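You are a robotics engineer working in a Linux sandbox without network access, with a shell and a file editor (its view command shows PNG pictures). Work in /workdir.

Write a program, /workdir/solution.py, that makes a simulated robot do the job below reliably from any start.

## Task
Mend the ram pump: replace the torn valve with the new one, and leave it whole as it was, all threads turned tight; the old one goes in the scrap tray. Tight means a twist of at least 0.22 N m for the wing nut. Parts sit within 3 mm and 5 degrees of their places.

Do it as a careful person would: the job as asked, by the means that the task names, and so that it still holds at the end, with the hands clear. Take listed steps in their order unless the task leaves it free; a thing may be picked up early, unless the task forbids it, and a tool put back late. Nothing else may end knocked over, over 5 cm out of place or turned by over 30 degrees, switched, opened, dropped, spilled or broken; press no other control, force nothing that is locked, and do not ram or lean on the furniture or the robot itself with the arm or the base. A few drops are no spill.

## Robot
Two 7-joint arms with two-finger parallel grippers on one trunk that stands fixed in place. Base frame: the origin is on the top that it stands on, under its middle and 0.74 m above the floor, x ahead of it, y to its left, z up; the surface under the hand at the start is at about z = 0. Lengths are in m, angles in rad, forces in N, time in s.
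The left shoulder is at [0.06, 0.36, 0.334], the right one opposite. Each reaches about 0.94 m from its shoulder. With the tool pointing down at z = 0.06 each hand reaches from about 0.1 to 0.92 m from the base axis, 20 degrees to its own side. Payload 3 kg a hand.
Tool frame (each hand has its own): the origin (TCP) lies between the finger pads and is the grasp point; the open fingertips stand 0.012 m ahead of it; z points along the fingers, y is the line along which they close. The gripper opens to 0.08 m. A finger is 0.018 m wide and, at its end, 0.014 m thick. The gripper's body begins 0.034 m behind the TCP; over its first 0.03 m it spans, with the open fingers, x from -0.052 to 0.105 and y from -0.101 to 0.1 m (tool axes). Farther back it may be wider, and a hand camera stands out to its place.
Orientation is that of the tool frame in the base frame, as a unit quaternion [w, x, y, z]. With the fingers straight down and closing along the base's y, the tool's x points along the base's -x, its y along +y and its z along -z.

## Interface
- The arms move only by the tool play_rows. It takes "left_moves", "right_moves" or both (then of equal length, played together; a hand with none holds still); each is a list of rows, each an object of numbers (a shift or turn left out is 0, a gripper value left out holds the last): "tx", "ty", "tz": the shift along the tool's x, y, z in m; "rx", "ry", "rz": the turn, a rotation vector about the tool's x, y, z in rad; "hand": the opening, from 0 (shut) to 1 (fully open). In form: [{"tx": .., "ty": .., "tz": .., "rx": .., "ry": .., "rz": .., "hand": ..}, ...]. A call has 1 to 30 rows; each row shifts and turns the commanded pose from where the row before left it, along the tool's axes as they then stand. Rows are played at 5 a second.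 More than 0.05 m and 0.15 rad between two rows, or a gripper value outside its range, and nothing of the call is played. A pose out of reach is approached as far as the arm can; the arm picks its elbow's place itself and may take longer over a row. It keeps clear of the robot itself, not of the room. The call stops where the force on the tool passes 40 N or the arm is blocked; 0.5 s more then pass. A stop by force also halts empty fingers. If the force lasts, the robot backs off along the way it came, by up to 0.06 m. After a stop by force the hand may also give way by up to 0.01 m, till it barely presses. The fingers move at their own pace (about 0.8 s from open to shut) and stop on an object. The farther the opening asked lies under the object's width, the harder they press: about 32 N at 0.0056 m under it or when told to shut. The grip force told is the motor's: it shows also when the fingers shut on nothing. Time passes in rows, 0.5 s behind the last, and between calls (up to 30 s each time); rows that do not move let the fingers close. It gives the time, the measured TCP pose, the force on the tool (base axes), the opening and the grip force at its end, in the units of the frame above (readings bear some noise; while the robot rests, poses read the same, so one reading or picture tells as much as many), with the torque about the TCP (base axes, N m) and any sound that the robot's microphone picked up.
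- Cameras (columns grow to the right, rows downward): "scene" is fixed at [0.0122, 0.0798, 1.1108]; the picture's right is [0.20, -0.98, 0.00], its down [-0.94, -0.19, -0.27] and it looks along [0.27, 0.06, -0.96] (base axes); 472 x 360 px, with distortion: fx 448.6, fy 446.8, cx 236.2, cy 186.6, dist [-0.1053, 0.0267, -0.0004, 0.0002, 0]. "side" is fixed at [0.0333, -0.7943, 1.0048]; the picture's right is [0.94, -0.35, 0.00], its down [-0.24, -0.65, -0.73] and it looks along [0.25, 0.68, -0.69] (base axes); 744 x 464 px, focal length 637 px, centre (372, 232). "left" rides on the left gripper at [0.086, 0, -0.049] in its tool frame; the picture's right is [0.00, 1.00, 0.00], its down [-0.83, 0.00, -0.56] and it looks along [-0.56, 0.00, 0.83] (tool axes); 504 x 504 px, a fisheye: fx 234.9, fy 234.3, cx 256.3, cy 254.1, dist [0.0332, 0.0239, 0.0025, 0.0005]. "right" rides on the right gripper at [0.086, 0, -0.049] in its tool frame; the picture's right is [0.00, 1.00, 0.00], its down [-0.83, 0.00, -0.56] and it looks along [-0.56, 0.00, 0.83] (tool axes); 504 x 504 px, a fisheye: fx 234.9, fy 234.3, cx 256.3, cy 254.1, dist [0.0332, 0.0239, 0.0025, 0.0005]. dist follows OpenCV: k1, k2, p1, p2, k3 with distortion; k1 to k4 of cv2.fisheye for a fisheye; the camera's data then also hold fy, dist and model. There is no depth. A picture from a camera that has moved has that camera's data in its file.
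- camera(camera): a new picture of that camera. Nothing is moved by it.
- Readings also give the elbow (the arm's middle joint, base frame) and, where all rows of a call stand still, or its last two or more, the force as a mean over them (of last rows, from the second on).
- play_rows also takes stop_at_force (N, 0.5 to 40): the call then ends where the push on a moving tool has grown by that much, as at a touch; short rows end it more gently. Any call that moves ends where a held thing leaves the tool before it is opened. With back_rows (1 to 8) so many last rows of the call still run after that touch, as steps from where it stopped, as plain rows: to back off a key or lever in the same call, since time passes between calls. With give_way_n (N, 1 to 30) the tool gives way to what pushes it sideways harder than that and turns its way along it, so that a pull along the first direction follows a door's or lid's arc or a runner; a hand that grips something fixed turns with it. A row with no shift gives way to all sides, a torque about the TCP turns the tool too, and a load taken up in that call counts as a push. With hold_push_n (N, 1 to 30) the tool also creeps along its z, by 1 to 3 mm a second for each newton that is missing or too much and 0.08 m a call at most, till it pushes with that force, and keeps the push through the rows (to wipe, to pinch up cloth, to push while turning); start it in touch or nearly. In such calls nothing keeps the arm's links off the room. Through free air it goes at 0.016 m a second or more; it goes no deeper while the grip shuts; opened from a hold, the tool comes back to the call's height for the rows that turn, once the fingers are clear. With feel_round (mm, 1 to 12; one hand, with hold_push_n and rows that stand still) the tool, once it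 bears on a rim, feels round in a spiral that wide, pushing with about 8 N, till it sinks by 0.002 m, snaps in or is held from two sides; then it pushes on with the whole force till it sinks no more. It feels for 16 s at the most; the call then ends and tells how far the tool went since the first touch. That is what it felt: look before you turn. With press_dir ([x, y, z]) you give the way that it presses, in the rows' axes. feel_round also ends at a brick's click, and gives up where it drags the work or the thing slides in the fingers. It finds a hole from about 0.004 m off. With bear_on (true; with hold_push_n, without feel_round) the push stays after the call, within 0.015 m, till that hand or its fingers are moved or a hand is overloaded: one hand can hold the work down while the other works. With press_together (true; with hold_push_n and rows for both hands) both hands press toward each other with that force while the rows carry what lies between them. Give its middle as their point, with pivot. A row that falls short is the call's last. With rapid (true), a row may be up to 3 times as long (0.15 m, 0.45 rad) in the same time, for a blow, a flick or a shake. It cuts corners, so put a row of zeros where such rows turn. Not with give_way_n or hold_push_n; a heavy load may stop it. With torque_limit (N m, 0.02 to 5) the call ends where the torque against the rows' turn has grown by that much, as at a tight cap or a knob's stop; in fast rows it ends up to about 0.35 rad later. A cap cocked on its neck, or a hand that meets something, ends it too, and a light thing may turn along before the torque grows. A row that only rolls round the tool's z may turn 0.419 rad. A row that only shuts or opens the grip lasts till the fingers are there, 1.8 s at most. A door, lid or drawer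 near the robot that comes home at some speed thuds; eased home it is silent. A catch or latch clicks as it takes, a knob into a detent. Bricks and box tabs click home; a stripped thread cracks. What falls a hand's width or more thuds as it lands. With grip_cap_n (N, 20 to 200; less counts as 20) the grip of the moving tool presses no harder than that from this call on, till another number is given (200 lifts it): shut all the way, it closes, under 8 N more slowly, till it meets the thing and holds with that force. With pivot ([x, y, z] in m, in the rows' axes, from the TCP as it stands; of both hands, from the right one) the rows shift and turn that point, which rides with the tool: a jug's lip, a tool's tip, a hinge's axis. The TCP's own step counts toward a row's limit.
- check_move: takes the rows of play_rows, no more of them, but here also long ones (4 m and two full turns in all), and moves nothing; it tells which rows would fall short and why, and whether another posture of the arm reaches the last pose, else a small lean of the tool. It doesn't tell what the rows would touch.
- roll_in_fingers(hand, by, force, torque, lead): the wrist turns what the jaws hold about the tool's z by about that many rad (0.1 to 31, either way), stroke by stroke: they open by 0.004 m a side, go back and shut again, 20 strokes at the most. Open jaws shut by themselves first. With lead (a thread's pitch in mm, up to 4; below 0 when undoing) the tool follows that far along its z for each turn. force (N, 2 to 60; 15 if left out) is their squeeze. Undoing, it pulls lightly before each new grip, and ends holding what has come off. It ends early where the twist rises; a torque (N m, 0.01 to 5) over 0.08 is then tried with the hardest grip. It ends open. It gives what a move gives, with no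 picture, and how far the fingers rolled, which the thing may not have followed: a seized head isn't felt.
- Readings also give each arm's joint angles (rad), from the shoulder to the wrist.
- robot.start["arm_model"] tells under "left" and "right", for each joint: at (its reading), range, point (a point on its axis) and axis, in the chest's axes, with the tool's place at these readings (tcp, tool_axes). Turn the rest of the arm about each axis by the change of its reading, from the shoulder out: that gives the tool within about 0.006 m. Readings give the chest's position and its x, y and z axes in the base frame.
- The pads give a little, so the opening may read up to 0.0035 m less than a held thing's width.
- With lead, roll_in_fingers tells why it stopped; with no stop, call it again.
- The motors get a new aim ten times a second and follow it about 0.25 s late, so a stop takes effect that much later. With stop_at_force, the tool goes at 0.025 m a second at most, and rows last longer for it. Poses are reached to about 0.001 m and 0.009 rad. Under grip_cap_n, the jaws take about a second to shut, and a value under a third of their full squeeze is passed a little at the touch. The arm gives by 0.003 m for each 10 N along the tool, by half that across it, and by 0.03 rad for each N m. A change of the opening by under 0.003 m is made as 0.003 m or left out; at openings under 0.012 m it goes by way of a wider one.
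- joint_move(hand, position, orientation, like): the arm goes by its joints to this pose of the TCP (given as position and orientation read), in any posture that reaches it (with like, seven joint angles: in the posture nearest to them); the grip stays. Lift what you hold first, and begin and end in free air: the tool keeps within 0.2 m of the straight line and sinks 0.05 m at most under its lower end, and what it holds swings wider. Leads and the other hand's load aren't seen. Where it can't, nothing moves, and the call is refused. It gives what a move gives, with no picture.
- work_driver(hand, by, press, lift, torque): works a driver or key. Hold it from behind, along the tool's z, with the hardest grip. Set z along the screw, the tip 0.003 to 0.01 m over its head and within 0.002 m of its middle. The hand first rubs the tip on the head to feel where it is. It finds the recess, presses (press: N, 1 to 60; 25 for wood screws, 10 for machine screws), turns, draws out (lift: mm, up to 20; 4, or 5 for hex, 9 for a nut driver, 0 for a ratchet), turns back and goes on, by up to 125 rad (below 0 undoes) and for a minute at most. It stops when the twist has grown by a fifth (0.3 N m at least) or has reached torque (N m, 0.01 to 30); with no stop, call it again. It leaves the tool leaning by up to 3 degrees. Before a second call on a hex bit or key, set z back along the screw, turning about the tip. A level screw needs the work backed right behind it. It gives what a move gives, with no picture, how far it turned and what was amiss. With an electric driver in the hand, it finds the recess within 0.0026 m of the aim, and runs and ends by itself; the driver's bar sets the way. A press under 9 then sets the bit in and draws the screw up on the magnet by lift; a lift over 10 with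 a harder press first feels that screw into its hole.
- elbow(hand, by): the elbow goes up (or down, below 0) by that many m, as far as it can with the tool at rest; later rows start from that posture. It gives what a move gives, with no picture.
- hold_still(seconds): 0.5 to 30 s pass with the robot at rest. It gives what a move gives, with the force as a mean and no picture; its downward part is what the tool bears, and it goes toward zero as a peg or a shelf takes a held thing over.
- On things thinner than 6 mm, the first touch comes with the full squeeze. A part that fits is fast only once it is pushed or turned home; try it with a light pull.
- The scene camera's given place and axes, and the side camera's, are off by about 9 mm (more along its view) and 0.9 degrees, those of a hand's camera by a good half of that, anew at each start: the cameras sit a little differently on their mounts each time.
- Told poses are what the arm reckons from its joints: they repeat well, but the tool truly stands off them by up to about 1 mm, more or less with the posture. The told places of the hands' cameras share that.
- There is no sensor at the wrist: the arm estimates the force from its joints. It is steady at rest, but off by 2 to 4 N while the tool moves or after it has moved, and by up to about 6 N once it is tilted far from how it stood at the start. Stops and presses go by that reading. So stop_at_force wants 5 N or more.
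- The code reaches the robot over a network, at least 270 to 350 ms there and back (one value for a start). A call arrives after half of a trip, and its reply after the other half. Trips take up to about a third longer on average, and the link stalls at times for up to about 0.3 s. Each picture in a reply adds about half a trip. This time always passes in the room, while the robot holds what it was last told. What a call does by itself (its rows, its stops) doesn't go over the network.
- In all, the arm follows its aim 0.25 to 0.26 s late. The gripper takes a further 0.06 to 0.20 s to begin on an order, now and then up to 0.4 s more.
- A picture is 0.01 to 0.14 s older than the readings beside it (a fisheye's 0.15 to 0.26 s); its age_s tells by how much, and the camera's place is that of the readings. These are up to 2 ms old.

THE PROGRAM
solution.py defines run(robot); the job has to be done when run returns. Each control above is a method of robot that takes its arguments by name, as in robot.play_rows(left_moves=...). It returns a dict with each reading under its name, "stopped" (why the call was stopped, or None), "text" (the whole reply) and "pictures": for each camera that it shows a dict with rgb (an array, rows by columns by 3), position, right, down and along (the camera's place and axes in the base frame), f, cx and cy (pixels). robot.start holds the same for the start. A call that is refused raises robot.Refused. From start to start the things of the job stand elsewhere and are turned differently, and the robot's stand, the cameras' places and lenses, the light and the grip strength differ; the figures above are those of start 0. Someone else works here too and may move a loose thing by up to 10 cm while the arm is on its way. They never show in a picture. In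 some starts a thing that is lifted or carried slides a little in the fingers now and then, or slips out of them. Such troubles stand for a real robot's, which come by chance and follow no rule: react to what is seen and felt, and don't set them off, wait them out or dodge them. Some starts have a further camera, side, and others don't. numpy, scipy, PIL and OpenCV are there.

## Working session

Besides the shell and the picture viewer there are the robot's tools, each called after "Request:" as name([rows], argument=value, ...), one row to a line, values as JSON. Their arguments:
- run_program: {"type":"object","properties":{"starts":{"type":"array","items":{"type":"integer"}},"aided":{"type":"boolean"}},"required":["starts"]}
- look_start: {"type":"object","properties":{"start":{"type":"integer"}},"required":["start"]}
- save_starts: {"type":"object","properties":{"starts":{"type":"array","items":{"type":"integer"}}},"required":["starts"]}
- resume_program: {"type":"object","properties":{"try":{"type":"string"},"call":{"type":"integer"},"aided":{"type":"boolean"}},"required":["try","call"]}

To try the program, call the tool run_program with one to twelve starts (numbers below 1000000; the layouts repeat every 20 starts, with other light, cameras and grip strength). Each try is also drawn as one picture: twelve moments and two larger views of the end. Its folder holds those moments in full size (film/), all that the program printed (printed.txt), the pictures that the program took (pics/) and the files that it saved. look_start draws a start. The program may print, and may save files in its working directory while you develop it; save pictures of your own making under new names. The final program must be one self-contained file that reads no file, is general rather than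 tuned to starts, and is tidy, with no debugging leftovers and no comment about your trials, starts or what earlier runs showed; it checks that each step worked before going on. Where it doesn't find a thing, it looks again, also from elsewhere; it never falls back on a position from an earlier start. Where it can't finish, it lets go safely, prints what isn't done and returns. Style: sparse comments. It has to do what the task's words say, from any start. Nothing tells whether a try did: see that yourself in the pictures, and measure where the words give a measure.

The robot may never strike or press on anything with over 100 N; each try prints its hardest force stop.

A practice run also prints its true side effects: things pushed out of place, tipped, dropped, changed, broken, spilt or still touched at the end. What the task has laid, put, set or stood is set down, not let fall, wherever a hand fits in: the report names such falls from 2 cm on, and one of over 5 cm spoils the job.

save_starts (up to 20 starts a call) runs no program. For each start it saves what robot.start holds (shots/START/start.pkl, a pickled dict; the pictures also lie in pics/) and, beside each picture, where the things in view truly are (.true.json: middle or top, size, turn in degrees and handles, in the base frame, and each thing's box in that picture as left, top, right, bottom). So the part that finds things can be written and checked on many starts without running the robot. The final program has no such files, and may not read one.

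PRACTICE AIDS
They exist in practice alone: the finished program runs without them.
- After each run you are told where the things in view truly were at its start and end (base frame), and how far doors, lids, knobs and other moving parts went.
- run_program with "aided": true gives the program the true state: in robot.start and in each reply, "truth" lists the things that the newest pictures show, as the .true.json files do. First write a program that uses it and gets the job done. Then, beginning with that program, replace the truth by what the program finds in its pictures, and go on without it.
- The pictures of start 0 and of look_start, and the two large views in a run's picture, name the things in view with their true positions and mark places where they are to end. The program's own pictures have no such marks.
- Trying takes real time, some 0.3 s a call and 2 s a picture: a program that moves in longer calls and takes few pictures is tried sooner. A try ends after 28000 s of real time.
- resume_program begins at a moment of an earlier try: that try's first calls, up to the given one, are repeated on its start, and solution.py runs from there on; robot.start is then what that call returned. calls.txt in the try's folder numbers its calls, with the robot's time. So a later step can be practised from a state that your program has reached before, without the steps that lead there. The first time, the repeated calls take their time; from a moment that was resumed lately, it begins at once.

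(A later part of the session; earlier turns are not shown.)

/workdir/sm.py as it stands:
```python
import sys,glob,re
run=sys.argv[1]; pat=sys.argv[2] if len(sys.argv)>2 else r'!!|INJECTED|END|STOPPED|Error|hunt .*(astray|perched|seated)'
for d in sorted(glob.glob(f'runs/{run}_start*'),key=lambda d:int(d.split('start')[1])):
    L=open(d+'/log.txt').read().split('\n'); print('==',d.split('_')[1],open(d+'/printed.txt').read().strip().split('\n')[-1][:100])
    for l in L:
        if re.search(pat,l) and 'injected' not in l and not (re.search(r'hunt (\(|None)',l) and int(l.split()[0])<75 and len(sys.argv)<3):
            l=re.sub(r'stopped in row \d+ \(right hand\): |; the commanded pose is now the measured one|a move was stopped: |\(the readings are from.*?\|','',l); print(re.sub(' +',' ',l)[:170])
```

```bash
cd /workdir; python3 sm.py 023 '!!|INJECTED|END|STOPPED|Error|PRINT|> drag'
```

```text
== start0 
 120 172 !! TROUBLE in hunt : the arm fell short of its way | q0.11 tool (374.8 134.1 441.5 y-161 t179.3) w 0.0801
 120 172 PRINT Giving up: the arm fell short of its way
 121 172 PRINT Not done: the torn valve is not in the scrap tray
 121 172 PRINT Not done: the new valve is astray, not in its place
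 121 172 PRINT Not done: the wing nuts are not tightened
 121 172 END cpu 12
== start2 
 437 640 INJECTED drop air dome (516.1 -24.6 128.5 y-129 t179.6)
 457 666 > drag air dome
 469 697 !! MOVED tin oiler [ 500. -130. 88.] [ 500. -134. 88.]
 529 787 !! MOVED tin oiler [ 500. -134. 88.] [ 496. -117. 88.]
 533 793 INJECTED drop torn valve (297.0 61.8 188.3 y-125 t179.8)
 580 861 > drag torn valve
 637 952 > drag torn valve
 694 1045 > drag torn valve
 751 1139 > drag torn valve
 808 1233 > drag torn valve
 865 1327 > drag torn valve
 922 1418 > drag torn valve
 979 1511 > drag torn valve
1036 1603 > drag torn valve
1093 1697 > drag torn valve
1151 1791 > drag torn valve
1210 1886 > drag torn valve
1267 1979 > drag torn valve
1324 2072 > drag torn valve
1381 2167 > drag torn valve
1438 2262 > drag torn valve
1495 2357 > drag torn valve
1552 2452 > drag torn valve
1609 2546 > drag torn valve
1666 2641 > drag torn valve
1723 2736 > drag torn valve
1780 2832 > drag torn valve
1837 2925 > drag torn valve
1894 3019 > drag torn valve
1951 3112 > drag torn valve
2009 3209 > drag torn valve
2066 3301 > drag torn valve
2124 3396 > drag torn valve
2181 3489 > drag torn valve
2238 3581 > drag torn valve
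2295 3676 > drag torn valve
2352 3769 > drag torn valve
2409 3863 > drag torn valve
2466 3958 > drag torn valve
2523 4052 > drag torn valve
2532 4075 STOPPED by harness
2532 4075 END cpu 183
== start4 
 311 462 INJECTED drop wing nut (261.5 -153.9 77.9 y-66 t179.8)
 340 505 !! TROUBLE in pick_up : a pose was not reached | q0.64 tool (249.2 -140.7 68.3 y-63 t179.7) w 0.0557
 369 548 !! TROUBLE in pick_up : a pose was not reached | q0.65 tool (248.9 -140.6 67.2 y-63 t179.7) w 0.0557
 371 550 !! TROUBLE in recover : the arm fell short of its way | q0.65 tool (248.7 -140.3 68.6 y-63 t179.8) w 0.0557
 400 592 !! TROUBLE in pick_up : a pose was not reached | q0.64 tool (249.2 -141.0 69.2 y-63 t179.8) w 0.0557
 429 634 !! TROUBLE in pick_up : a pose was not reached | q0.65 tool (248.5 -140.7 68.7 y-63 t179.7) w 0.0557
 458 676 !! TROUBLE in pick_up : a pose was not reached | q0.65 tool (248.7 -140.5 68.9 y-63 t179.6) w 0.0557
 477 699 > drag wing nut
 615 918 !! MOVED tin oiler [ 450. -130. 88.] [359. -96. 88.]
 748 1111 INJECTED drop wing nut (227.2 -90.3 177.0 y-27 t179.8)
 807 1200 !! TROUBLE in confirm : the wing nut is not where it should be | q0.28 tool (226.6 -78.8 59.6 y-13 t179.7) w 0.0562
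 889 1318 !! TROUBLE in confirm : the wing nut is not where it should be | q0.26 tool (524.5 -303.3 61.0 y-90 t156.0) w 0.0422
 908 1341 > drag wing nut
 980 1463 INJECTED drop yoke (533.8 -167.1 57.2 y-117 t179.6)
1015 1517 !! MOVED tin oiler [359. -96. 88.] [352. -90. 91.]
1019 1522 !! MOVED tin oiler [352. -90. 91.] [357. -97. 88.]
1023 1527 !! MOVED tin oiler [357. -97. 88.] [363. -91. 91.]
1028 1533 !! MOVED tin oiler [363. -91. 91.] [362. -96. 88.]
1143 1688 INJECTED drop torn valve (320.6 70.6 156.6 y-125 t179.5)
1239 1815 !! TROUBLE in park : the held thing left the tool | q0.70 tool (176.7 -15.2 57.7 y179 t166.9) w 0.012
1245 1820 !! MOVED new valve [206. 55. 35.] [174. 5. 12.]
1318 1926 !! MOVED tin oiler [362. -96. 88.] [ 382. -103. 93.]
1322 1931 !! MOVED tin oiler [ 382. -103. 93.] [370. -96. 88.]
1330 1941 !! MOVED tin oiler [370. -96. 88.] [365. -99. 88.]
1366 1997 !! MOVED tin oiler [365. -99. 88.] [ 382. -135. 88.]
1371 2003 !! MOVED tin oiler [ 382. -135. 88.] [ 392. -116. 88.]
1379 2013 !! MOVED tin oiler [ 392. -116. 88.] [ 388. -114. 88.]
1386 2025 !! MOVED tin oiler [ 388. -114. 88.] [ 381. -170. 94.]
1389 2028 !! MOVED tin oiler [ 381. -170. 94.] [ 369. -193. 80.]
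1390 2031 !! TROUBLE in pick_up : the fingers met something at the new valve | q0.89 tool (317.8 -169.6 39.0 y-135 t165.6) w 0.0538
1390 2031 STOPPED by harness
1390 2031 END cpu 150
== start6 
 252 333 PRINT Giving up: the scrap tray was not found
 253 336 PRINT Not done: the torn valve is not in the scrap tray
 253 336 PRINT Not done: the new valve is astray, not in its place
 253 336 PRINT Not done: the wing nuts are not tightened
 253 336 END cpu 21
== start9 
 339 507 INJECTED drop wing nut (319.2 -213.5 59.8 y-71 t179.9)
 345 516 !! MOVED tin oiler [ 400. -130. 88.] [ 403. -127. 88.]
 349 521 !! MOVED tin oiler [ 403. -127. 88.] [ 406. -130. 88.]
 372 561 !! TROUBLE in hunt : the force on the tool passed its limit at 40 N q0.12 tool (411.1 -197.2 188.2 y-7 t179.3) w 0.0561
 376 565 !! TROUBLE in hunt : the force on the tool passed its limit at 40 N q0.12 tool (399.6 -200.4 186.3 y-4 t179.2) w 0.0564
 409 616 !! TROUBLE in hunt : the force on the tool passed its limit at 40 N q0.11 tool (411.3 -196.7 188.0 y-7 t179.3) w 0.0561
 442 667 !! TROUBLE in hunt : the force on the tool passed its limit at 40 N q0.12 tool (408.7 -198.6 188.3 y-7 t179.9) w 0.0561
 475 718 !! TROUBLE in hunt : the force on the tool passed its limit at 40 N q0.13 tool (411.7 -196.3 188.2 y-7 t179.4) w 0.0561
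 508 770 !! TROUBLE in hunt : the force on the tool passed its limit at 40 N q0.12 tool (410.3 -197.6 188.4 y-7 t179.7) w 0.0561
 541 822 !! TROUBLE in hunt : the force on the tool passed its limit at 40 N q0.12 tool (409.8 -197.3 188.0 y-7 t179.4) w 0.0531
 574 873 !! TROUBLE in hunt : the force on the tool passed its limit at 40 N q0.12 tool (409.0 -198.1 188.3 y-7 t179.5) w 0.0558
 607 924 !! TROUBLE in hunt : the force on the tool passed its limit at 40 N q0.12 tool (408.6 -197.6 188.4 y-7 t179.5) w 0.0558
 640 975 !! TROUBLE in hunt : the force on the tool passed its limit at 40 N q0.11 tool (408.5 -197.5 188.1 y-7 t179.7) w 0.0558
 640 975 STOPPED by harness
 640 975 END cpu 67
== start10 
 289 440 PRINT Giving up: the scrap tray was not found
 290 443 PRINT Not done: the torn valve is not in the scrap tray
 290 443 PRINT Not done: the new valve is astray, not in its place
 290 443 PRINT Not done: the wing nuts are not tightened
 290 443 END cpu 25
== start11 
 71 105 !! MOVED leaflet [597. 481. 133.] [ 658. -980. 133.]
 112 153 !! TROUBLE in hunt : the arm fell short of its way | q0.12 tool (389.0 -91.4 439.8 y180 t179.9) w 0.08
 112 153 PRINT Giving up: the arm fell short of its way
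 113 154 PRINT Not done: the torn valve is not in the scrap tray
 113 154 PRINT Not done: the new valve is astray, not in its place
 113 154 PRINT Not done: the wing nuts are not tightened
 113 154 END cpu 12
== start13 
 252 337 PRINT Giving up: the scrap tray was not found
 253 341 PRINT Not done: the torn valve is not in the scrap tray
 253 341 PRINT Not done: the new valve is astray, not in its place
 253 341 PRINT Not done: the wing nuts are not tightened
 253 341 END cpu 21
```

```bash
cd /workdir && ls && wc -l src/*.py && cat src/a_head.py src/b_shapes.py src/c_vision.py
```

```text
ba.py
build.sh
cal15.pkl
calib.pkl
calib2.pkl
cfg.json
crop.py
dev.py
ed.py
lib0.py
m0.png
m1.png
mont.py
old
pics
runs
shots
shp.py
sm.py
solution.py
src
start0
t1.py
t10.py
t11.py
t12.py
t13.py
t14.py
t15.py
t2.py
t3.py
t4.py
t5.py
t6.py
t7.py
t8.py
t9.py
tab.py
then.py
v0.py
vis.py
   85 src/a_head.py
  116 src/b_shapes.py
  200 src/c_vision.py
  134 src/d_arm.py
   81 src/e_bench.py
   53 src/f_parts.py
  264 src/g_bench.py
  514 src/h_job.py
  117 src/z_dev.py
 1564 total
"""Mends the ram pump: nuts, yoke and dome off, valve changed, everything back on and tight."""
import itertools
from collections import namedtuple

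import cv2
import numpy as np
from numpy.linalg import inv, norm
from scipy import ndimage
from scipy.sparse import csr_matrix
from scipy.sparse.csgraph import dijkstra
from scipy.spatial import ConvexHull, cKDTree
from scipy.spatial.transform import Rotation

MM = 0.001
DEG = np.pi / 180
UP = np.array([0.0, 0.0, 1.0])


class Trouble(Exception):
    """A step did not work out."""


class Stuck(Exception):
    """The job cannot be finished."""


# ---------------------------------------------------------------- geometry

def frame(p=(0, 0, 0), turn=(0, 0, 0)):
    T = np.eye(4)
    turn = np.array(turn, float)
    T[:3, :3] = cv2.Rodrigues(turn)[0] if turn.ndim == 1 else turn
    T[:3, 3] = p
    return T


def spin(angle):
    return frame(turn=(0, 0, angle))


def shifted(T, by):
    return frame(by) @ T


def apply(T, P):
    return np.asarray(P, float) @ T[:3, :3].T + T[:3, 3]


def rotvec(R):
    return Rotation.from_matrix(R[:3, :3]).as_rotvec()


def wrap(angle, period=2 * np.pi):
    return (angle + period / 2) % period - period / 2


def swing(a, b):
    """The least turn from direction a to direction b."""
    axis = np.cross(a, b)
    return axis / max(norm(axis), 1e-9) * np.arctan2(norm(axis), a @ b)


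def heading(T):
    return np.arctan2(T[1, 0], T[0, 0])


def tilt(T):
    return np.arccos(np.clip(T[2, 2], -1, 1))


def apart(a, b):
    return norm((np.asarray(a) - b)[..., :2], axis=-1)


def foot(points):
    return np.r_[(points[:, :2].min(0) + points[:, :2].max(0)) / 2, points[:, 2].min()]


DOWN = frame(turn=(0, np.pi, 0))


def tool_at(p, yaw, lean=0.0):
    """Fingers down; a positive lean about the closing line raises the camera's side."""
    return frame(p, (0, 0, yaw)) @ DOWN @ frame(turn=(0, lean, 0))


# ---------------------------------------------------------------- shapes (in mm, origin under the middle)

def ring(r, z, x=0.0, n=24):
    a = np.arange(n) * 2 * np.pi / n
    return np.c_[x + r * np.cos(a), r * np.sin(a), np.full(n, z)]


def lathe(*profile, x=0.0):
    return np.vstack([ring(r * 1.005, z, x) for r, z in profile])


def box(xs, ys, zs):
    return np.array(list(itertools.product(xs, ys, zs)), float)


class Shape:
    """Convex solids, and further lines given as (points, outward normal)."""

    def __init__(self, solids, lines=(), step=1.0):
        self.solids, self.lines = solids, list(lines)
        self.planes, edges = [], []
        for corners in solids:
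            hull = ConvexHull(corners)
            self.planes.append(np.unique(hull.equations.round(6), axis=0) * [1, 1, 1, MM])
            normals = hull.equations[:, :3]
            for i, face in enumerate(hull.simplices):
                for k, j in enumerate(hull.neighbors[i]):
                    if j > i and normals[i] @ normals[j] < 0.99999:
                        edges.append((*corners[np.delete(face, k)], normals[i], normals[j], normals[i] @ normals[j] < 0.8))
        for points, normal in lines:
            points = np.array(points, float)
            edges += [(a, b, normal, normal, True) for a, b in zip(points, points[1:])]
        rows = []
        for a, b, left, right, sharp in edges:
            length = norm(b - a)
            n = max(1, round(length / step))
            rows += [np.r_[(a + t * (b - a)) * MM, (b - a) / length, left, right, sharp, length * MM / n]
                     for t in (np.arange(n) + 0.5) / n]
        self.rows = np.array(rows)
        self.points = self.rows[:, :3]

    def hides(self, P, eye):
        hidden = np.zeros(len(P), bool)
        for planes in self.planes:
            a = P @ planes[:, :3].T + planes[:, 3] + 0.2 * MM
            b = planes[:, :3] @ eye + planes[:, 3] + 0.2 * MM
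            t = a / (a - b + 1e-12)
            enter = np.where((a > 0) & (b <= 0), t, 0).max(1)
            leave = np.where((a <= 0) & (b > 0), t, 1).min(1)
            hidden |= (enter < leave) & ~((a > 0) & (b > 0)).any(1)
        return hidden

    def edges(self, eye):
        """Points, directions and lengths of the edges that show from the eye."""
        rows = self.rows
        left, right = (((eye - self.points) * rows[:, k:k + 3]).sum(1) > 0 for k in (6, 9))
        rows = rows[(left != right) | (left & (rows[:, 12] > 0))]
        rows = rows[~self.hides(rows[:, :3], eye)]
        return rows[:, :3], rows[:, 3:6], rows[:, 13]


def hole(r, z, x=0.0, side=1):
    points = ring(r, z, x)
    return np.vstack([points, points[:1]]), side * UP


def raised(shape, z):
    return ([corners + z * UP for corners in shape.solids],
            [(points + z * UP, normal) for points, normal in shape.lines])


STUD_X, SEAT_Z, YOKE_Z, NUT_Z, STUD_TOP = 55, 70, 182, 192, 202.5
WING = ((6, 1), (19.7, 10.5), (19.7, 21), (12.3, 21), (6, 8.7))
NUT = Shape([lathe((8.3, 0), (8.2, 11))]
            + [np.array([(s * r, y, z) for r, z in WING for y in (-1.5, 1.5)]) for s in (1, -1)],
            [hole(3.8, 11), hole(3.8, 0, side=-1)], 0.7)
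VALVE = Shape([lathe((18, 0), (18, 3.9)), lathe((7.6, 3.9), (7.6, 21.8))],
              [hole(3.2, 21.8), hole(3.2, 0, side=-1)], 0.8)
YOKE = Shape([box((-70, 70), (-15, 15), (0, 10))],
             [hole(r, z, x, side) for r, x in ((4.75, -STUD_X), (9.6, 0), (4.75, STUD_X))
              for z, side in ((10, 1), (0, -1))], 1.2)
DOME = Shape([lathe((35.3, 0), (35.3, 5.3)),
              lathe((28.8, 5.3), (28.8, 92.6), (26.2, 102), (19.5, 108), (12.7, 112)),
              lathe((8.8, 112), (8.8, 122), (7, 124))], step=1.5)
PUMP = Shape(raised(YOKE, YOKE_Z)[0] + raised(DOME, SEAT_Z)[0]
             + [lathe((8.3, NUT_Z), (8.2, NUT_Z + 11), x=x) for x in (-STUD_X, STUD_X)],
             raised(YOKE, YOKE_Z)[1], 1.5)
PLATE = box((-120, 130), (-55, 55), (0, 10))
CASTING = Shape([lathe((r, a), (r, b))[:, ::-1] + 30 * UP for r, a, b in ((18, -130, 102), (21, -142, -130), (14, -163, -142))]
                + [lathe((40, 58.5), (40, SEAT_Z)), box((-67, 67), (-12, 12), (58, SEAT_Z)), lathe((3, SEAT_Z), (3, 94.5)),
                   lathe((22, 30), (22, 80), x=102), lathe((14, 88), (14, 107), x=102),
                   lathe((6, -70), (6, -30))[:, [0, 2, 1]] + 45 * UP]
                + [lathe((4, SEAT_Z), (4, STUD_TOP), x=x) for x in (-STUD_X, STUD_X)]
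                + [lathe((7, 10), (7, 24), x=x) + [0, y, 0] for x in (-104, 114) for y in (-39, 39)], step=3)
RIM = [(x + 8 * np.cos(a), y + 8 * np.sin(a)) for k, (x, y) in enumerate(((56, 41), (-56, 41), (-56, -41), (56, -41)))
       for a in (k + np.linspace(0, 1, 4)) * np.pi / 2]
TRAY = Shape([], [([(x, y, 28) for x, y in RIM + RIM[:1]], UP)], 3)


def finger_solids(width):
    a = width / MM / 2 - 0.3
    solids = []
    for s in (1, -1):
        solids += [box((-9.5, 9.5), (s * a, s * (a + 14.5)), (-6.5, 11.5)),
                   np.vstack([box((-9.5, 9.5), (s * (a + 8), s * (a + 14.5)), [-6]),
                              box((-11, 11), (s * (a + 16), s * (a + 27)), [-30])])]
    return Shape(solids, step=6)


def finger_lines(width):
    a = width / MM / 2
    lines = (((9, 3, 9.3), (9, 11, 9.3)), ((9, 9.5, 8), (9, 9.6, -4)),
             ((7, 8.5, -6), (-7, 8.5, -6)), ((-8.2, 2, -6), (-8.2, 7, -6)))
    return Shape([], [([(x, s * (a + y), z) for x, y, z in line], -UP) for line in lines for s in (1, -1)], 0.8)


# ---------------------------------------------------------------- vision

MOUNT = frame((0.0861, 0, -0.0489), np.array([[0, 1, 0], [-0.8271, 0, -0.562], [-0.562, 0, 0.8271]]).T)


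def sample(image, uv, how=cv2.INTER_LINEAR):
    flat = uv.reshape(-1, 2).astype(np.float32)
    rows = -(-len(flat) // 1024)
    out = cv2.remap(image, np.resize(flat, (max(rows, 1), 1024, 2)), None, how)
    return out.reshape(-1, *image.shape[2:])[:len(flat)].reshape(*uv.shape[:-1], *image.shape[2:])


class View:
    """One picture of the hand's fisheye camera."""

    def __init__(self, picture, width, mount):
        self.focal = np.array([picture['f'], picture.get('fy', picture['f'])])
        self.centre = np.array([picture['cx'], picture['cy']])
        self.dist = list(picture['dist'][:4])
        axes = Rotation.from_matrix(np.array([picture[k] for k in ('right', 'down', 'along')]).T).as_matrix()
        self.tool = frame(picture['position'], axes) @ inv(MOUNT)
        self.mount, self.width, self.fingers = mount, width, finger_solids(width)
        rgb = cv2.GaussianBlur(picture['rgb'].astype(np.float32), (0, 0), 0.7)
        r, g, b = np.moveaxis(np.sqrt(rgb / 255 + 0.01), 2, 0)
        self.features = np.dstack([(r + g + b) / 3, 2.5 * (r - g), 2.5 * (b - (r + g) / 2)])
        v, u = np.indices(r.shape)
        self.inside = (np.hypot(u - self.centre[0], v - self.centre[1]) < 262) & (v < 400)
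        self.open = self.inside & (v < 305)
        self.tints = self.classify(rgb + 4)
        self.grain = {}

    def classify(self, rgb):
        """Colour masks, judged against the colour of the table's wood."""
        a, b = np.log(rgb[..., 0] / rgb[..., 1]), np.log(rgb[..., 2] / rgb[..., 1])
        brown = self.open & (a > 0.08) & (a < 0.5) & (b < -0.1) & (b > -0.6)
        a0, b0 = (np.median(a[brown]), np.median(b[brown])) if brown.sum() > 500 else (0.23, -0.29)
        a, b = a - a0, b - b0
        pale = (b - a) / (a0 - b0)
        masks = dict(wood=(abs(a) < 0.14) & (pale < 0.22) & (b > -0.22),
                     red=(a > 0.3) & (a + b > 0.15),
                     brass=(b < -0.3) & (a + b < -0.2) & (a > -0.2),
                     grey=(pale > 0.22) & (a > -0.38))
        return {name: (mask & self.inside).astype(np.float32) for name, mask in masks.items()}

    @property
    def camera(self):
        return self.tool @ self.mount

    def pixels(self, Q):
        r = np.maximum(np.hypot(Q[..., 0], Q[..., 1]), 1e-9)
        angle = np.minimum(np.arctan2(r, Q[..., 2]), 1.5)
        radius = angle * np.polyval(self.dist[::-1] + [1], angle * angle)
        return Q[..., :2] * (radius / r)[..., None] * self.focal + self.centre

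    def project(self, P):
        return self.pixels(apply(inv(self.camera), P))

    def contour(self, shape, T, screens=None):
        """The shape's visible edges at pose T: points, pixels, normals and weights."""
        eye = self.camera[:3, 3]
        P, along, length = shape.edges(apply(inv(T), eye))
        placed = apply(T, P)
        uv = self.project(placed)
        keep = sample(self.inside.astype(np.float32), uv) > 0.99
        for screen, pose in [] if screens is None else [(self.fingers, self.tool), *screens]:
            keep &= ~screen.hides(apply(inv(pose), placed), apply(inv(pose), eye))
        tangent = (self.project(apply(T, P + 1e-4 * along)) - uv) * 1e4
        scale = norm(tangent, axis=1) + 1e-9
        normal = tangent[:, ::-1] * [-1, 1] / scale[:, None]
        return P[keep], uv[keep], normal[keep], np.minimum(scale * length, 3)[keep]

    def support(self, uv, normal, blur):
        """How clearly an edge with this normal runs through each pixel, from -1 to 1."""
        if blur not in self.grain:
            gx, gy = (cv2.Sobel(self.features, cv2.CV_32F, *order, scale=0.25) for order in ((1, 0), (0, 1)))
            grain = np.dstack([(gx * gx - gy * gy).sum(2), (2 * gx * gy).sum(2)])
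            grain /= (gx * gx + gy * gy).sum(2)[..., None] + 0.06 ** 2
            self.grain[blur] = cv2.GaussianBlur(grain, (0, 0), blur)
        nx, ny = normal.T
        return (sample(self.grain[blur], uv) * np.c_[nx * nx - ny * ny, 2 * nx * ny]).sum(-1)

    def snap(self, uv, normal, radius):
        """The nearest clear edge along each normal, and its weight."""
        s = np.arange(-2 * radius - 3, 2 * radius + 4) / 2
        profile = sample(self.features, uv[:, None] + normal[:, None] * s[:, None], cv2.INTER_CUBIC)
        slope, s = norm(profile[:, 4:] - profile[:, :-4], axis=2), s[3:-3]
        before, peak, after = slope[:, :-2], slope[:, 1:-1], slope[:, 2:]
        score = ((peak >= before) & (peak > after)) * np.minimum(peak, 0.12) * np.exp(-(s / radius) ** 2)
        best = np.arange(len(uv)), score.argmax(1)
        before, peak, after, found = before[best], peak[best], after[best], score[best] > 0
        offset = s[best[1]] + found * 0.25 * (after - before) / np.maximum(2 * peak - before - after, 1e-6)
        return uv + normal * offset[:, None], found * np.clip((peak - 0.02) / 0.05, 0, 1)


def adjust(sights, spread, radii=(3, 2, 2, 1.5, 1.5)):
    """Least squares on edges. A sight is (view, shape, pose as a function of x, screens); x has this prior spread."""
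    x = np.zeros(len(spread))
    for radius in radii:
        slopes, misses, weights = [], [], []
        for view, shape, pose, screens in sights:
            P, uv, normal, length = view.contour(shape, pose(x * spread), screens)
            edge, clear = view.snap(uv, normal, radius)
            moved = [view.project(apply(pose((x + 0.01 * e) * spread), P)) for e in np.eye(len(x))]
            slopes.append(np.array([((m - uv) * normal).sum(1) / 0.01 for m in moved]).T)
            misses.append(((uv - edge) * normal).sum(1))
            weights.append(clear * length)
        J, miss, weight = (np.concatenate(k) for k in (slopes, misses, weights))
        step = np.zeros(len(x))
        for _ in range(6):
            Jw = J.T * 0.2 * weight / (1 + ((miss + J @ step) / (0.35 * radius)) ** 2)
            step = -np.linalg.solve(Jw @ J + np.eye(len(x)), Jw @ miss + x)
        x += step
    return x * spread


def refine(views, shape, T, spread, screens=(), about=None):
    """Fits a pose. The spread (mm along and degrees round the axes of the frame `about`) says how free it is."""
    about = frame(T[:3, 3]) if about is None else about
    rest = inv(about) @ T

    def pose(x):
        return about @ frame(x[:3], x[3:]) @ rest
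    return pose(adjust([(view, shape, pose, screens) for view in views], np.array(spread) * np.repeat([MM, DEG], 3)))


def match(views, shape, T, screens=(), shifts=np.zeros((1, 3)), blur=0.5):
    """The mean edge support of the shape at pose T, for each shift of it."""
    total, count = np.zeros(len(shifts)), 10.0
    for view in views:
        P, _, normal, weight = view.contour(shape, T, screens)
        some = slice(None, None, 1 + len(P) * len(shifts) // 60000)
        total += view.support(view.project(apply(T, P[some]) + shifts[:, None]), normal[some], blur) @ weight[some]
        count += weight[some].sum()
    return total / count


def grid(step, *reach):
    return box(*(np.arange(-(r // step), r // step + 1) * step for r in reach)) * MM


def search(views, shape, poses, shifts, refit, screens=(), blur=1.5, tries=4):
    """Tries each pose at each shift and refits the likeliest. Returns the best pose and its support."""
    scores = np.array([match(views, shape, T, screens, shifts, blur) for T in poses])
    found = []
    for _ in range(tries):
        i, k = np.unravel_index(scores.argmax(), scores.shape)
        T = refit(shifted(poses[i], shifts[k]))
        found.append((T, match(views, shape, T, screens)[0]))
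        scores[i, norm(shifts - shifts[k], axis=1) < 3.1 * MM] = -1
    return max(found, key=lambda pair: pair[1])


def poll(views, votes, P, screens):
    """The mean vote of the views that have P in the open."""
    total = count = 0.0
    for view, vote in zip(views, votes):
        clear = view.open.astype(np.uint8)
        for shape, T in screens:
            for corners in shape.solids:
                cv2.fillConvexPoly(clear, cv2.convexHull(view.project(apply(T, corners * MM)).round().astype(np.int32)), 0)
        seen = sample(cv2.erode(clear, None).astype(np.float32), view.project(P))
        total, count = total + seen * vote, count + seen
    return total / np.maximum(count, 1)


def share(views, tint, P, screens=()):
    return poll(views, (sample(view.tints[tint], view.project(P)) for view in views), P, screens)


def change(views, earlier, P, screens):
    def vote(view, old):
        gain = np.median(old.features[old.open, 0] / view.features[old.open, 0])
        now, uv = gain * sample(view.features, view.project(P)), old.project(P)
        low, high = (sample(bound(old.features, None), uv) for bound in (cv2.erode, cv2.dilate))
        return np.minimum(norm(now - np.clip(now, low, high), axis=-1) / 0.06, 1)
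    return poll(views, map(vote, views, earlier), P, screens)


def calibrate(views, pump=None):
    """Corrects the camera's mount, which all views share, by the fingers and, if given, the pump."""
    mount = views[0].mount
    fingers = [finger_lines(view.width) for view in views]
    if pump is None:
        shifts = grid(1, 12, 12, 12)
        score = sum(match([v], lines, v.tool, None, shifts @ v.tool[:3, :3].T, 1.0) for v, lines in zip(views, fingers))
        mount[:3, 3] -= shifts[score.argmax()]

    def seen(view, T):
        return lambda x: view.tool @ inv(frame(x[:3], x[3:6])) @ inv(view.tool) @ T(x)

    def body(x):
        return pump @ frame(x[6:9], x[9] * UP)
    sights = [(v, lines, seen(v, lambda x, v=v: v.tool), None) for v, lines in zip(views, fingers)]
    sights += [] if pump is None else [(v, PUMP, seen(v, body), ()) for v in views]
    turn = 0.01 * DEG if pump is None else DEG
    x = adjust(sights, np.array([3 * MM] * 3 + [turn] * 3 + [4 * MM] * 3 + [3 * DEG]), (5, 4, 3, 3, 2, 2, 1.5, 1.5))
    mount[:] = frame(x[:3], x[3:6]) @ mount
    return None if pump is None else body(x)
```

```bash
cd /workdir && cat src/d_arm.py src/e_bench.py src/f_parts.py
```

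```text
# ---------------------------------------------------------------- the arm

FULL_OPENING = 0.08


class Arm:
    def __init__(self, robot, side):
        self.robot, self.side, self.state = robot, side, robot.start
        chest = frame(self.state['chest position'], np.array(self.state['chest axes']).T)
        self.shoulder = apply(chest, self.state['arm_model'][side]['point'][1])
        self.mount = MOUNT.copy()
        self.offsets = []

    def read(self, name):
        return np.array(self.state[f'{self.side}_{name}'])

    @property
    def pose(self):
        offset = np.median(self.offsets[-9:], axis=0) if self.offsets else 0
        return frame(self.read('position') + offset, Rotation.from_quat(np.roll(self.read('orientation'), -1)).as_matrix())

    @property
    def width(self):
        return float(self.read('width'))

    def easy_yaw(self, p):
        """The yaw at which the last joint is in the middle of its range."""
        return np.arctan2(p[1] - self.shoulder[1], p[0] - self.shoulder[0]) + 45 * DEG

    def split(self, T):
        """A pose as position, lean and unwrapped yaw."""
        lean, middle = swing(-UP, T[:3, 2]), self.easy_yaw(T[:3, 3])
        return np.r_[T[:3, 3], lean, middle + wrap(heading(frame(turn=-lean) @ T @ DOWN) - middle)]

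    @staticmethod
    def join(x):
        return frame(x[:3], x[3:6]) @ spin(x[6]) @ DOWN

    def path(self, start, goals, step=0.04, turn=0.14):
        poses = [start]
        for goal in goals:
            a, b = self.split(poses[-1]), self.split(goal)
            n = int(max(norm((b - a)[:3]) / step, (norm((b - a)[3:6]) + abs(b[6] - a[6])) / turn)) + 1
            poses += map(self.join, np.linspace(a, b, n + 1)[1:])
        return poses

    @staticmethod
    def rows(poses):
        steps = [inv(a) @ b for a, b in zip(poses, poses[1:])]
        return [dict(zip(('tx', 'ty', 'tz', 'rx', 'ry', 'rz'), map(float, np.r_[d[:3, 3], rotvec(d)]))) for d in steps]

    def play(self, rows, **options):
        """Returns why the rows were stopped, or None."""
        for k in range(0, len(rows), 30):
            self.state = self.robot.play_rows(**{f'{self.side}_moves': rows[k:k + 30]}, **options)
            if self.state['stopped']:
                return self.state['stopped']
        return None

    def must(self, rows, **options):
        stopped = self.play(rows, **options)
        if stopped:
            raise Trouble(f'a move was stopped: {stopped}')

    def reaches(self, *goals):
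        rows = self.rows(self.path(self.pose, goals[:-3:1 + len(goals) // 22] + goals[-3:], 0.4, 1))
        return f'{self.side} hand would fall short' not in self.robot.check_move(**{f'{self.side}_moves': rows[:30]})

    def miss(self, goal):
        error = inv(self.pose) @ goal
        return max(norm(error[:3, 3]), 0.05 * norm(rotvec(error)))

    def move(self, *goals, step=0.04, within=3 * MM):
        poses = self.path(self.pose, goals, step)
        for stretch in (poses[k:k + 31] for k in range(0, len(poses) - 1, 30)):
            self.must(self.rows(stretch))
            if self.miss(stretch[-1]) > 0.015:
                raise Trouble('the arm fell short of its way')
        for _ in range(3):
            if self.miss(goals[-1]) < within:
                break
            self.must(self.rows(self.path(self.pose, goals[-1:], step)))
        if self.miss(goals[-1]) > 5 * MM:
            raise Trouble('a pose was not reached')

    def touch(self, goal, force=6, step=4 * MM):
        """Goes toward the goal until it meets something; tells whether it did."""
        return bool(self.play(self.rows(self.path(self.pose, [goal], step)), stop_at_force=force))

    def rise(self, height, step=0.01):
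        self.move(shifted(self.pose, height * UP), step=step)

    def back_off(self, distance):
        self.move(self.pose @ frame((0, 0, -distance)), step=0.02)

    def grip(self, opening):
        self.play([dict(hand=float(min(opening / FULL_OPENING, 1)))])

    def outline(self, T, opening):
        return apply(T, finger_points(opening)), apply(T, PALM), wrist_points(T, self.shoulder)

    def look(self):
        self.must([{}])
        view = View(self.robot.camera(camera=self.side)['pictures'][self.side], self.width, self.mount)
        self.offsets.append(view.tool[:3, 3] - self.read('position'))
        return view


WRIST = 0.052
PALM = np.vstack([box(np.linspace(-22, 22, 6), np.linspace(-101, 101, 24), [-34]),
                  box((-32, 32), np.linspace(-101, 101, 24), (-55, -75, -100)),
                  box(np.linspace(30, 106, 10), np.linspace(-18, 18, 5), (-34, -75)),
                  box((-52, -42), np.linspace(-18, 18, 5), (-50, -70, -90))]
                 + [ring(48, z) for z in (-110, -135, -160, -190)]) * MM


def finger_points(opening):
    a = opening / MM / 2
    return np.vstack([box(xs, [s * (a + y) for s in (1, -1) for y in ys], zs) for xs, ys, zs in
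                      (((-9, 0, 9), (0, 7, 14), (12, 3, -6)), ((-11, 0, 11), (10, 19, 27), [-20]))]) * MM


def wrist_points(T, shoulder):
    """The middles of balls that cover the wrist, for elbows that lie roughly over the line to the shoulder."""
    along = T[:3, 2]
    top = T[:3, 3] - 0.207 * along
    angles = np.arctan2(*(shoulder - top)[1::-1]) + np.array([-25, 0, 25]) * DEG
    forearm = np.c_[np.cos(angles), np.sin(angles), np.zeros(3)]
    out = forearm - np.outer(forearm @ along, along)
    out /= norm(out, axis=1, keepdims=True)
    across = np.cross(along, out)
    return top + np.vstack([0.088 * out + s * across for s in np.linspace(-0.07, 0.07, 7)]
                           + [0.044 * out, 0.088 * out + 0.07 * (forearm + UP)])


# ---------------------------------------------------------------- maps of the bench

CELL = 0.003
CELLS = box(np.arange(280) * CELL, np.arange(-190, 200) * CELL, [0]).reshape(280, 390, 3)
NODES = CELLS[::5, ::5].reshape(-1, 3)
LINKS = cKDTree(NODES).query_pairs(12 * CELL, output_type='ndarray').T


def cell(P):
    index = np.clip(np.rint((P - CELLS[0, 0])[..., :2] / CELL), 0, np.array(CELLS.shape[:2]) - 1).astype(int)
    return index[..., 0], index[..., 1]


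def distance(mask):
    return ndimage.distance_transform_edt(~mask) * CELL


def footprint(points):
    mask = np.zeros(CELLS.shape[:2], np.uint8)
    cv2.fillConvexPoly(mask, cv2.convexHull(np.stack(cell(points)[::-1], 1).astype(np.int32)), 1)
    return mask > 0


def relief(solids, T):
    return np.max([footprint(P) * P[:, 2].max() for P in (apply(T, corners * MM) for corners in solids)], axis=0)


def carve(views):
    """How high each cell may be filled: up to the first place through which some view shows bare wood."""
    P = CELLS[::2, ::2, None] + np.arange(0.006, 0.28, 0.012)[:, None] * UP
    solid = np.ones(P.shape[:3], bool)
    for view in views:
        wood = cv2.dilate(cv2.erode(view.tints['wood'], np.ones((7, 7))), np.ones((5, 5)))
        solid[solid] = sample(wood * view.open, view.project(P[solid])) < 0.5
    heights = ndimage.grey_closing(ndimage.grey_opening(np.cumprod(solid, 2).sum(2) * 0.012, 3), 5)
    return np.kron(heights, np.ones((2, 2)))


def patches(votes, radius):
    """The middles of the patches of about this radius, the clearest first."""
    near, far = (ndimage.gaussian_filter(votes ** 2, k * radius / CELL) for k in (0.55, 1.3))
    score = near - far
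    peaks = (score == ndimage.maximum_filter(score, int(2 * radius / CELL))) & (score > 0.02)
    return CELLS[peaks][np.argsort(-score[peaks])]


class Room:
    """The free space over a map of heights."""

    def __init__(self, heights):
        self.heights, self.tops = heights.astype(np.float32), {}

    def lack(self, P, margin):
        """How far the points must rise to be above everything within this margin of them."""
        n = 2 * round(margin / CELL) + 1
        if n not in self.tops:
            self.tops[n] = cv2.dilate(self.heights, cv2.getStructuringElement(cv2.MORPH_ELLIPSE, (n, n)))
        return (self.tops[n][cell(P)] - P[..., 2]).max()

    def hand_lack(self, outline, margin):
        fingers, palm, wrist = outline
        return max(self.lack(fingers, margin / 2), self.lack(palm, margin) + margin / 2,
                   self.lack(wrist, WRIST + margin) + WRIST + margin / 2)

    def ways(self, start, avoid):
        """For each node the cost of the most open way from the start, and the node before it."""
        crowding = (weight * ndimage.gaussian_filter(1.0 * mask, reach / CELL) for weight, mask, reach in
                    ((20, self.heights > 0.006, 0.03), (30, self.heights > 0.05, 0.06), (100, avoid, 0.01)))
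        toll = 1 + sum(crowding)[cell(NODES)]
        a, b = LINKS
        graph = csr_matrix((apart(NODES[a], NODES[b]) * (toll[a] + toll[b]) / 2, (a, b)), (len(NODES),) * 2)
        return dijkstra(graph, False, apart(NODES, start).argmin(), True)

    def way(self, start, goal, avoid):
        before, nodes = self.ways(goal, avoid)[1], [apart(NODES, start).argmin()]
        while before[nodes[-1]] >= 0:
            nodes.append(before[nodes[-1]])
        spots = NODES[nodes]
        return spots + np.linspace(start - spots[0], goal - spots[-1], len(spots))


# ---------------------------------------------------------------- the loose things

Grip = namedtuple('Grip', 'height span opening')
Option = namedtuple('Option', 'pose grip drawback')
LOST, HELD, ASTRAY, PARKED, PERCHED, SEATED = 'lost', 'held', 'astray', 'parked', 'perched', 'seated'


class Part:
    """In mm: patch, the height and radius of its tint; grips, standing and lying; slides, other places for the fingers;
    lead, how far it slides onto its place. In degrees: rests, the pitch and roll at which it may lie; topple, the tilt
    from which it still falls on its foot; across, the hand's yaw to it, None if it is round."""

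    def __init__(self, name, shape, tint, patch, grips=(), slides=(), lead=0, rests=(), topple=180, across=None, soft=False):
        self.name, self.shape, self.tint, self.across, self.soft = name, shape, tint, across, soft
        self.patch, self.lead, self.slides = np.array(patch) * MM, lead * MM, np.array([(0, 0, 0), *slides]) * MM
        self.rests, self.topple = np.array(rests) * DEG, topple * DEG
        self.grips = [Grip(*np.array(grip) * MM) for grip in grips]
        self.radius = norm(shape.points[:, :2], axis=1).max()
        self.small = self.radius < 0.03
        self.pose = self.home = self.grip = self.held = self.last_hold = self.last_place = None
        self.state, self.straight, self.mishaps = LOST, False, 0

    @property
    def on_pump(self):
        return self.state in (PERCHED, SEATED)

    def points(self, T=None):
        return apply(self.pose if T is None else T, self.shape.points)

    def resting(self, p):
        """Every way in which it may stand or lie on the place p."""
        poses = []
        for pitch, roll in [(0, 0), *self.rests]:
            T = frame(turn=(0, pitch, 0)) @ spin(roll)
            T = shifted(T, -foot(self.points(T))) if pitch else T
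            period = 360 if abs(np.sin(pitch)) > 0.01 else 1 if self.across is None else 180
            poses += [frame(p, yaw * DEG * UP) @ T for yaw in range(0, period, 15 if self.small else 6)]
        return poses

    def lose(self, place=None):
        self.state, self.pose, self.held, self.last_place = LOST, None, None, place


def wing_nut():
    return Part('wing nut', NUT, 'brass', (10, 18), [(15, 39.4, 56)], lead=3, topple=35, across=90,
                rests=[(91, 90), (91, 72), (91, 108), (124, 90), (52, 37), (52, 143), (180, 0)])


def valve(name, tint, soft):
    return Part(name, VALVE, tint, (6, 24), [(19.5, 15.2, 36), (2, 36, 54)], lead=25, topple=55,
                rests=[(120, 0), (180, 0)], soft=soft)
```

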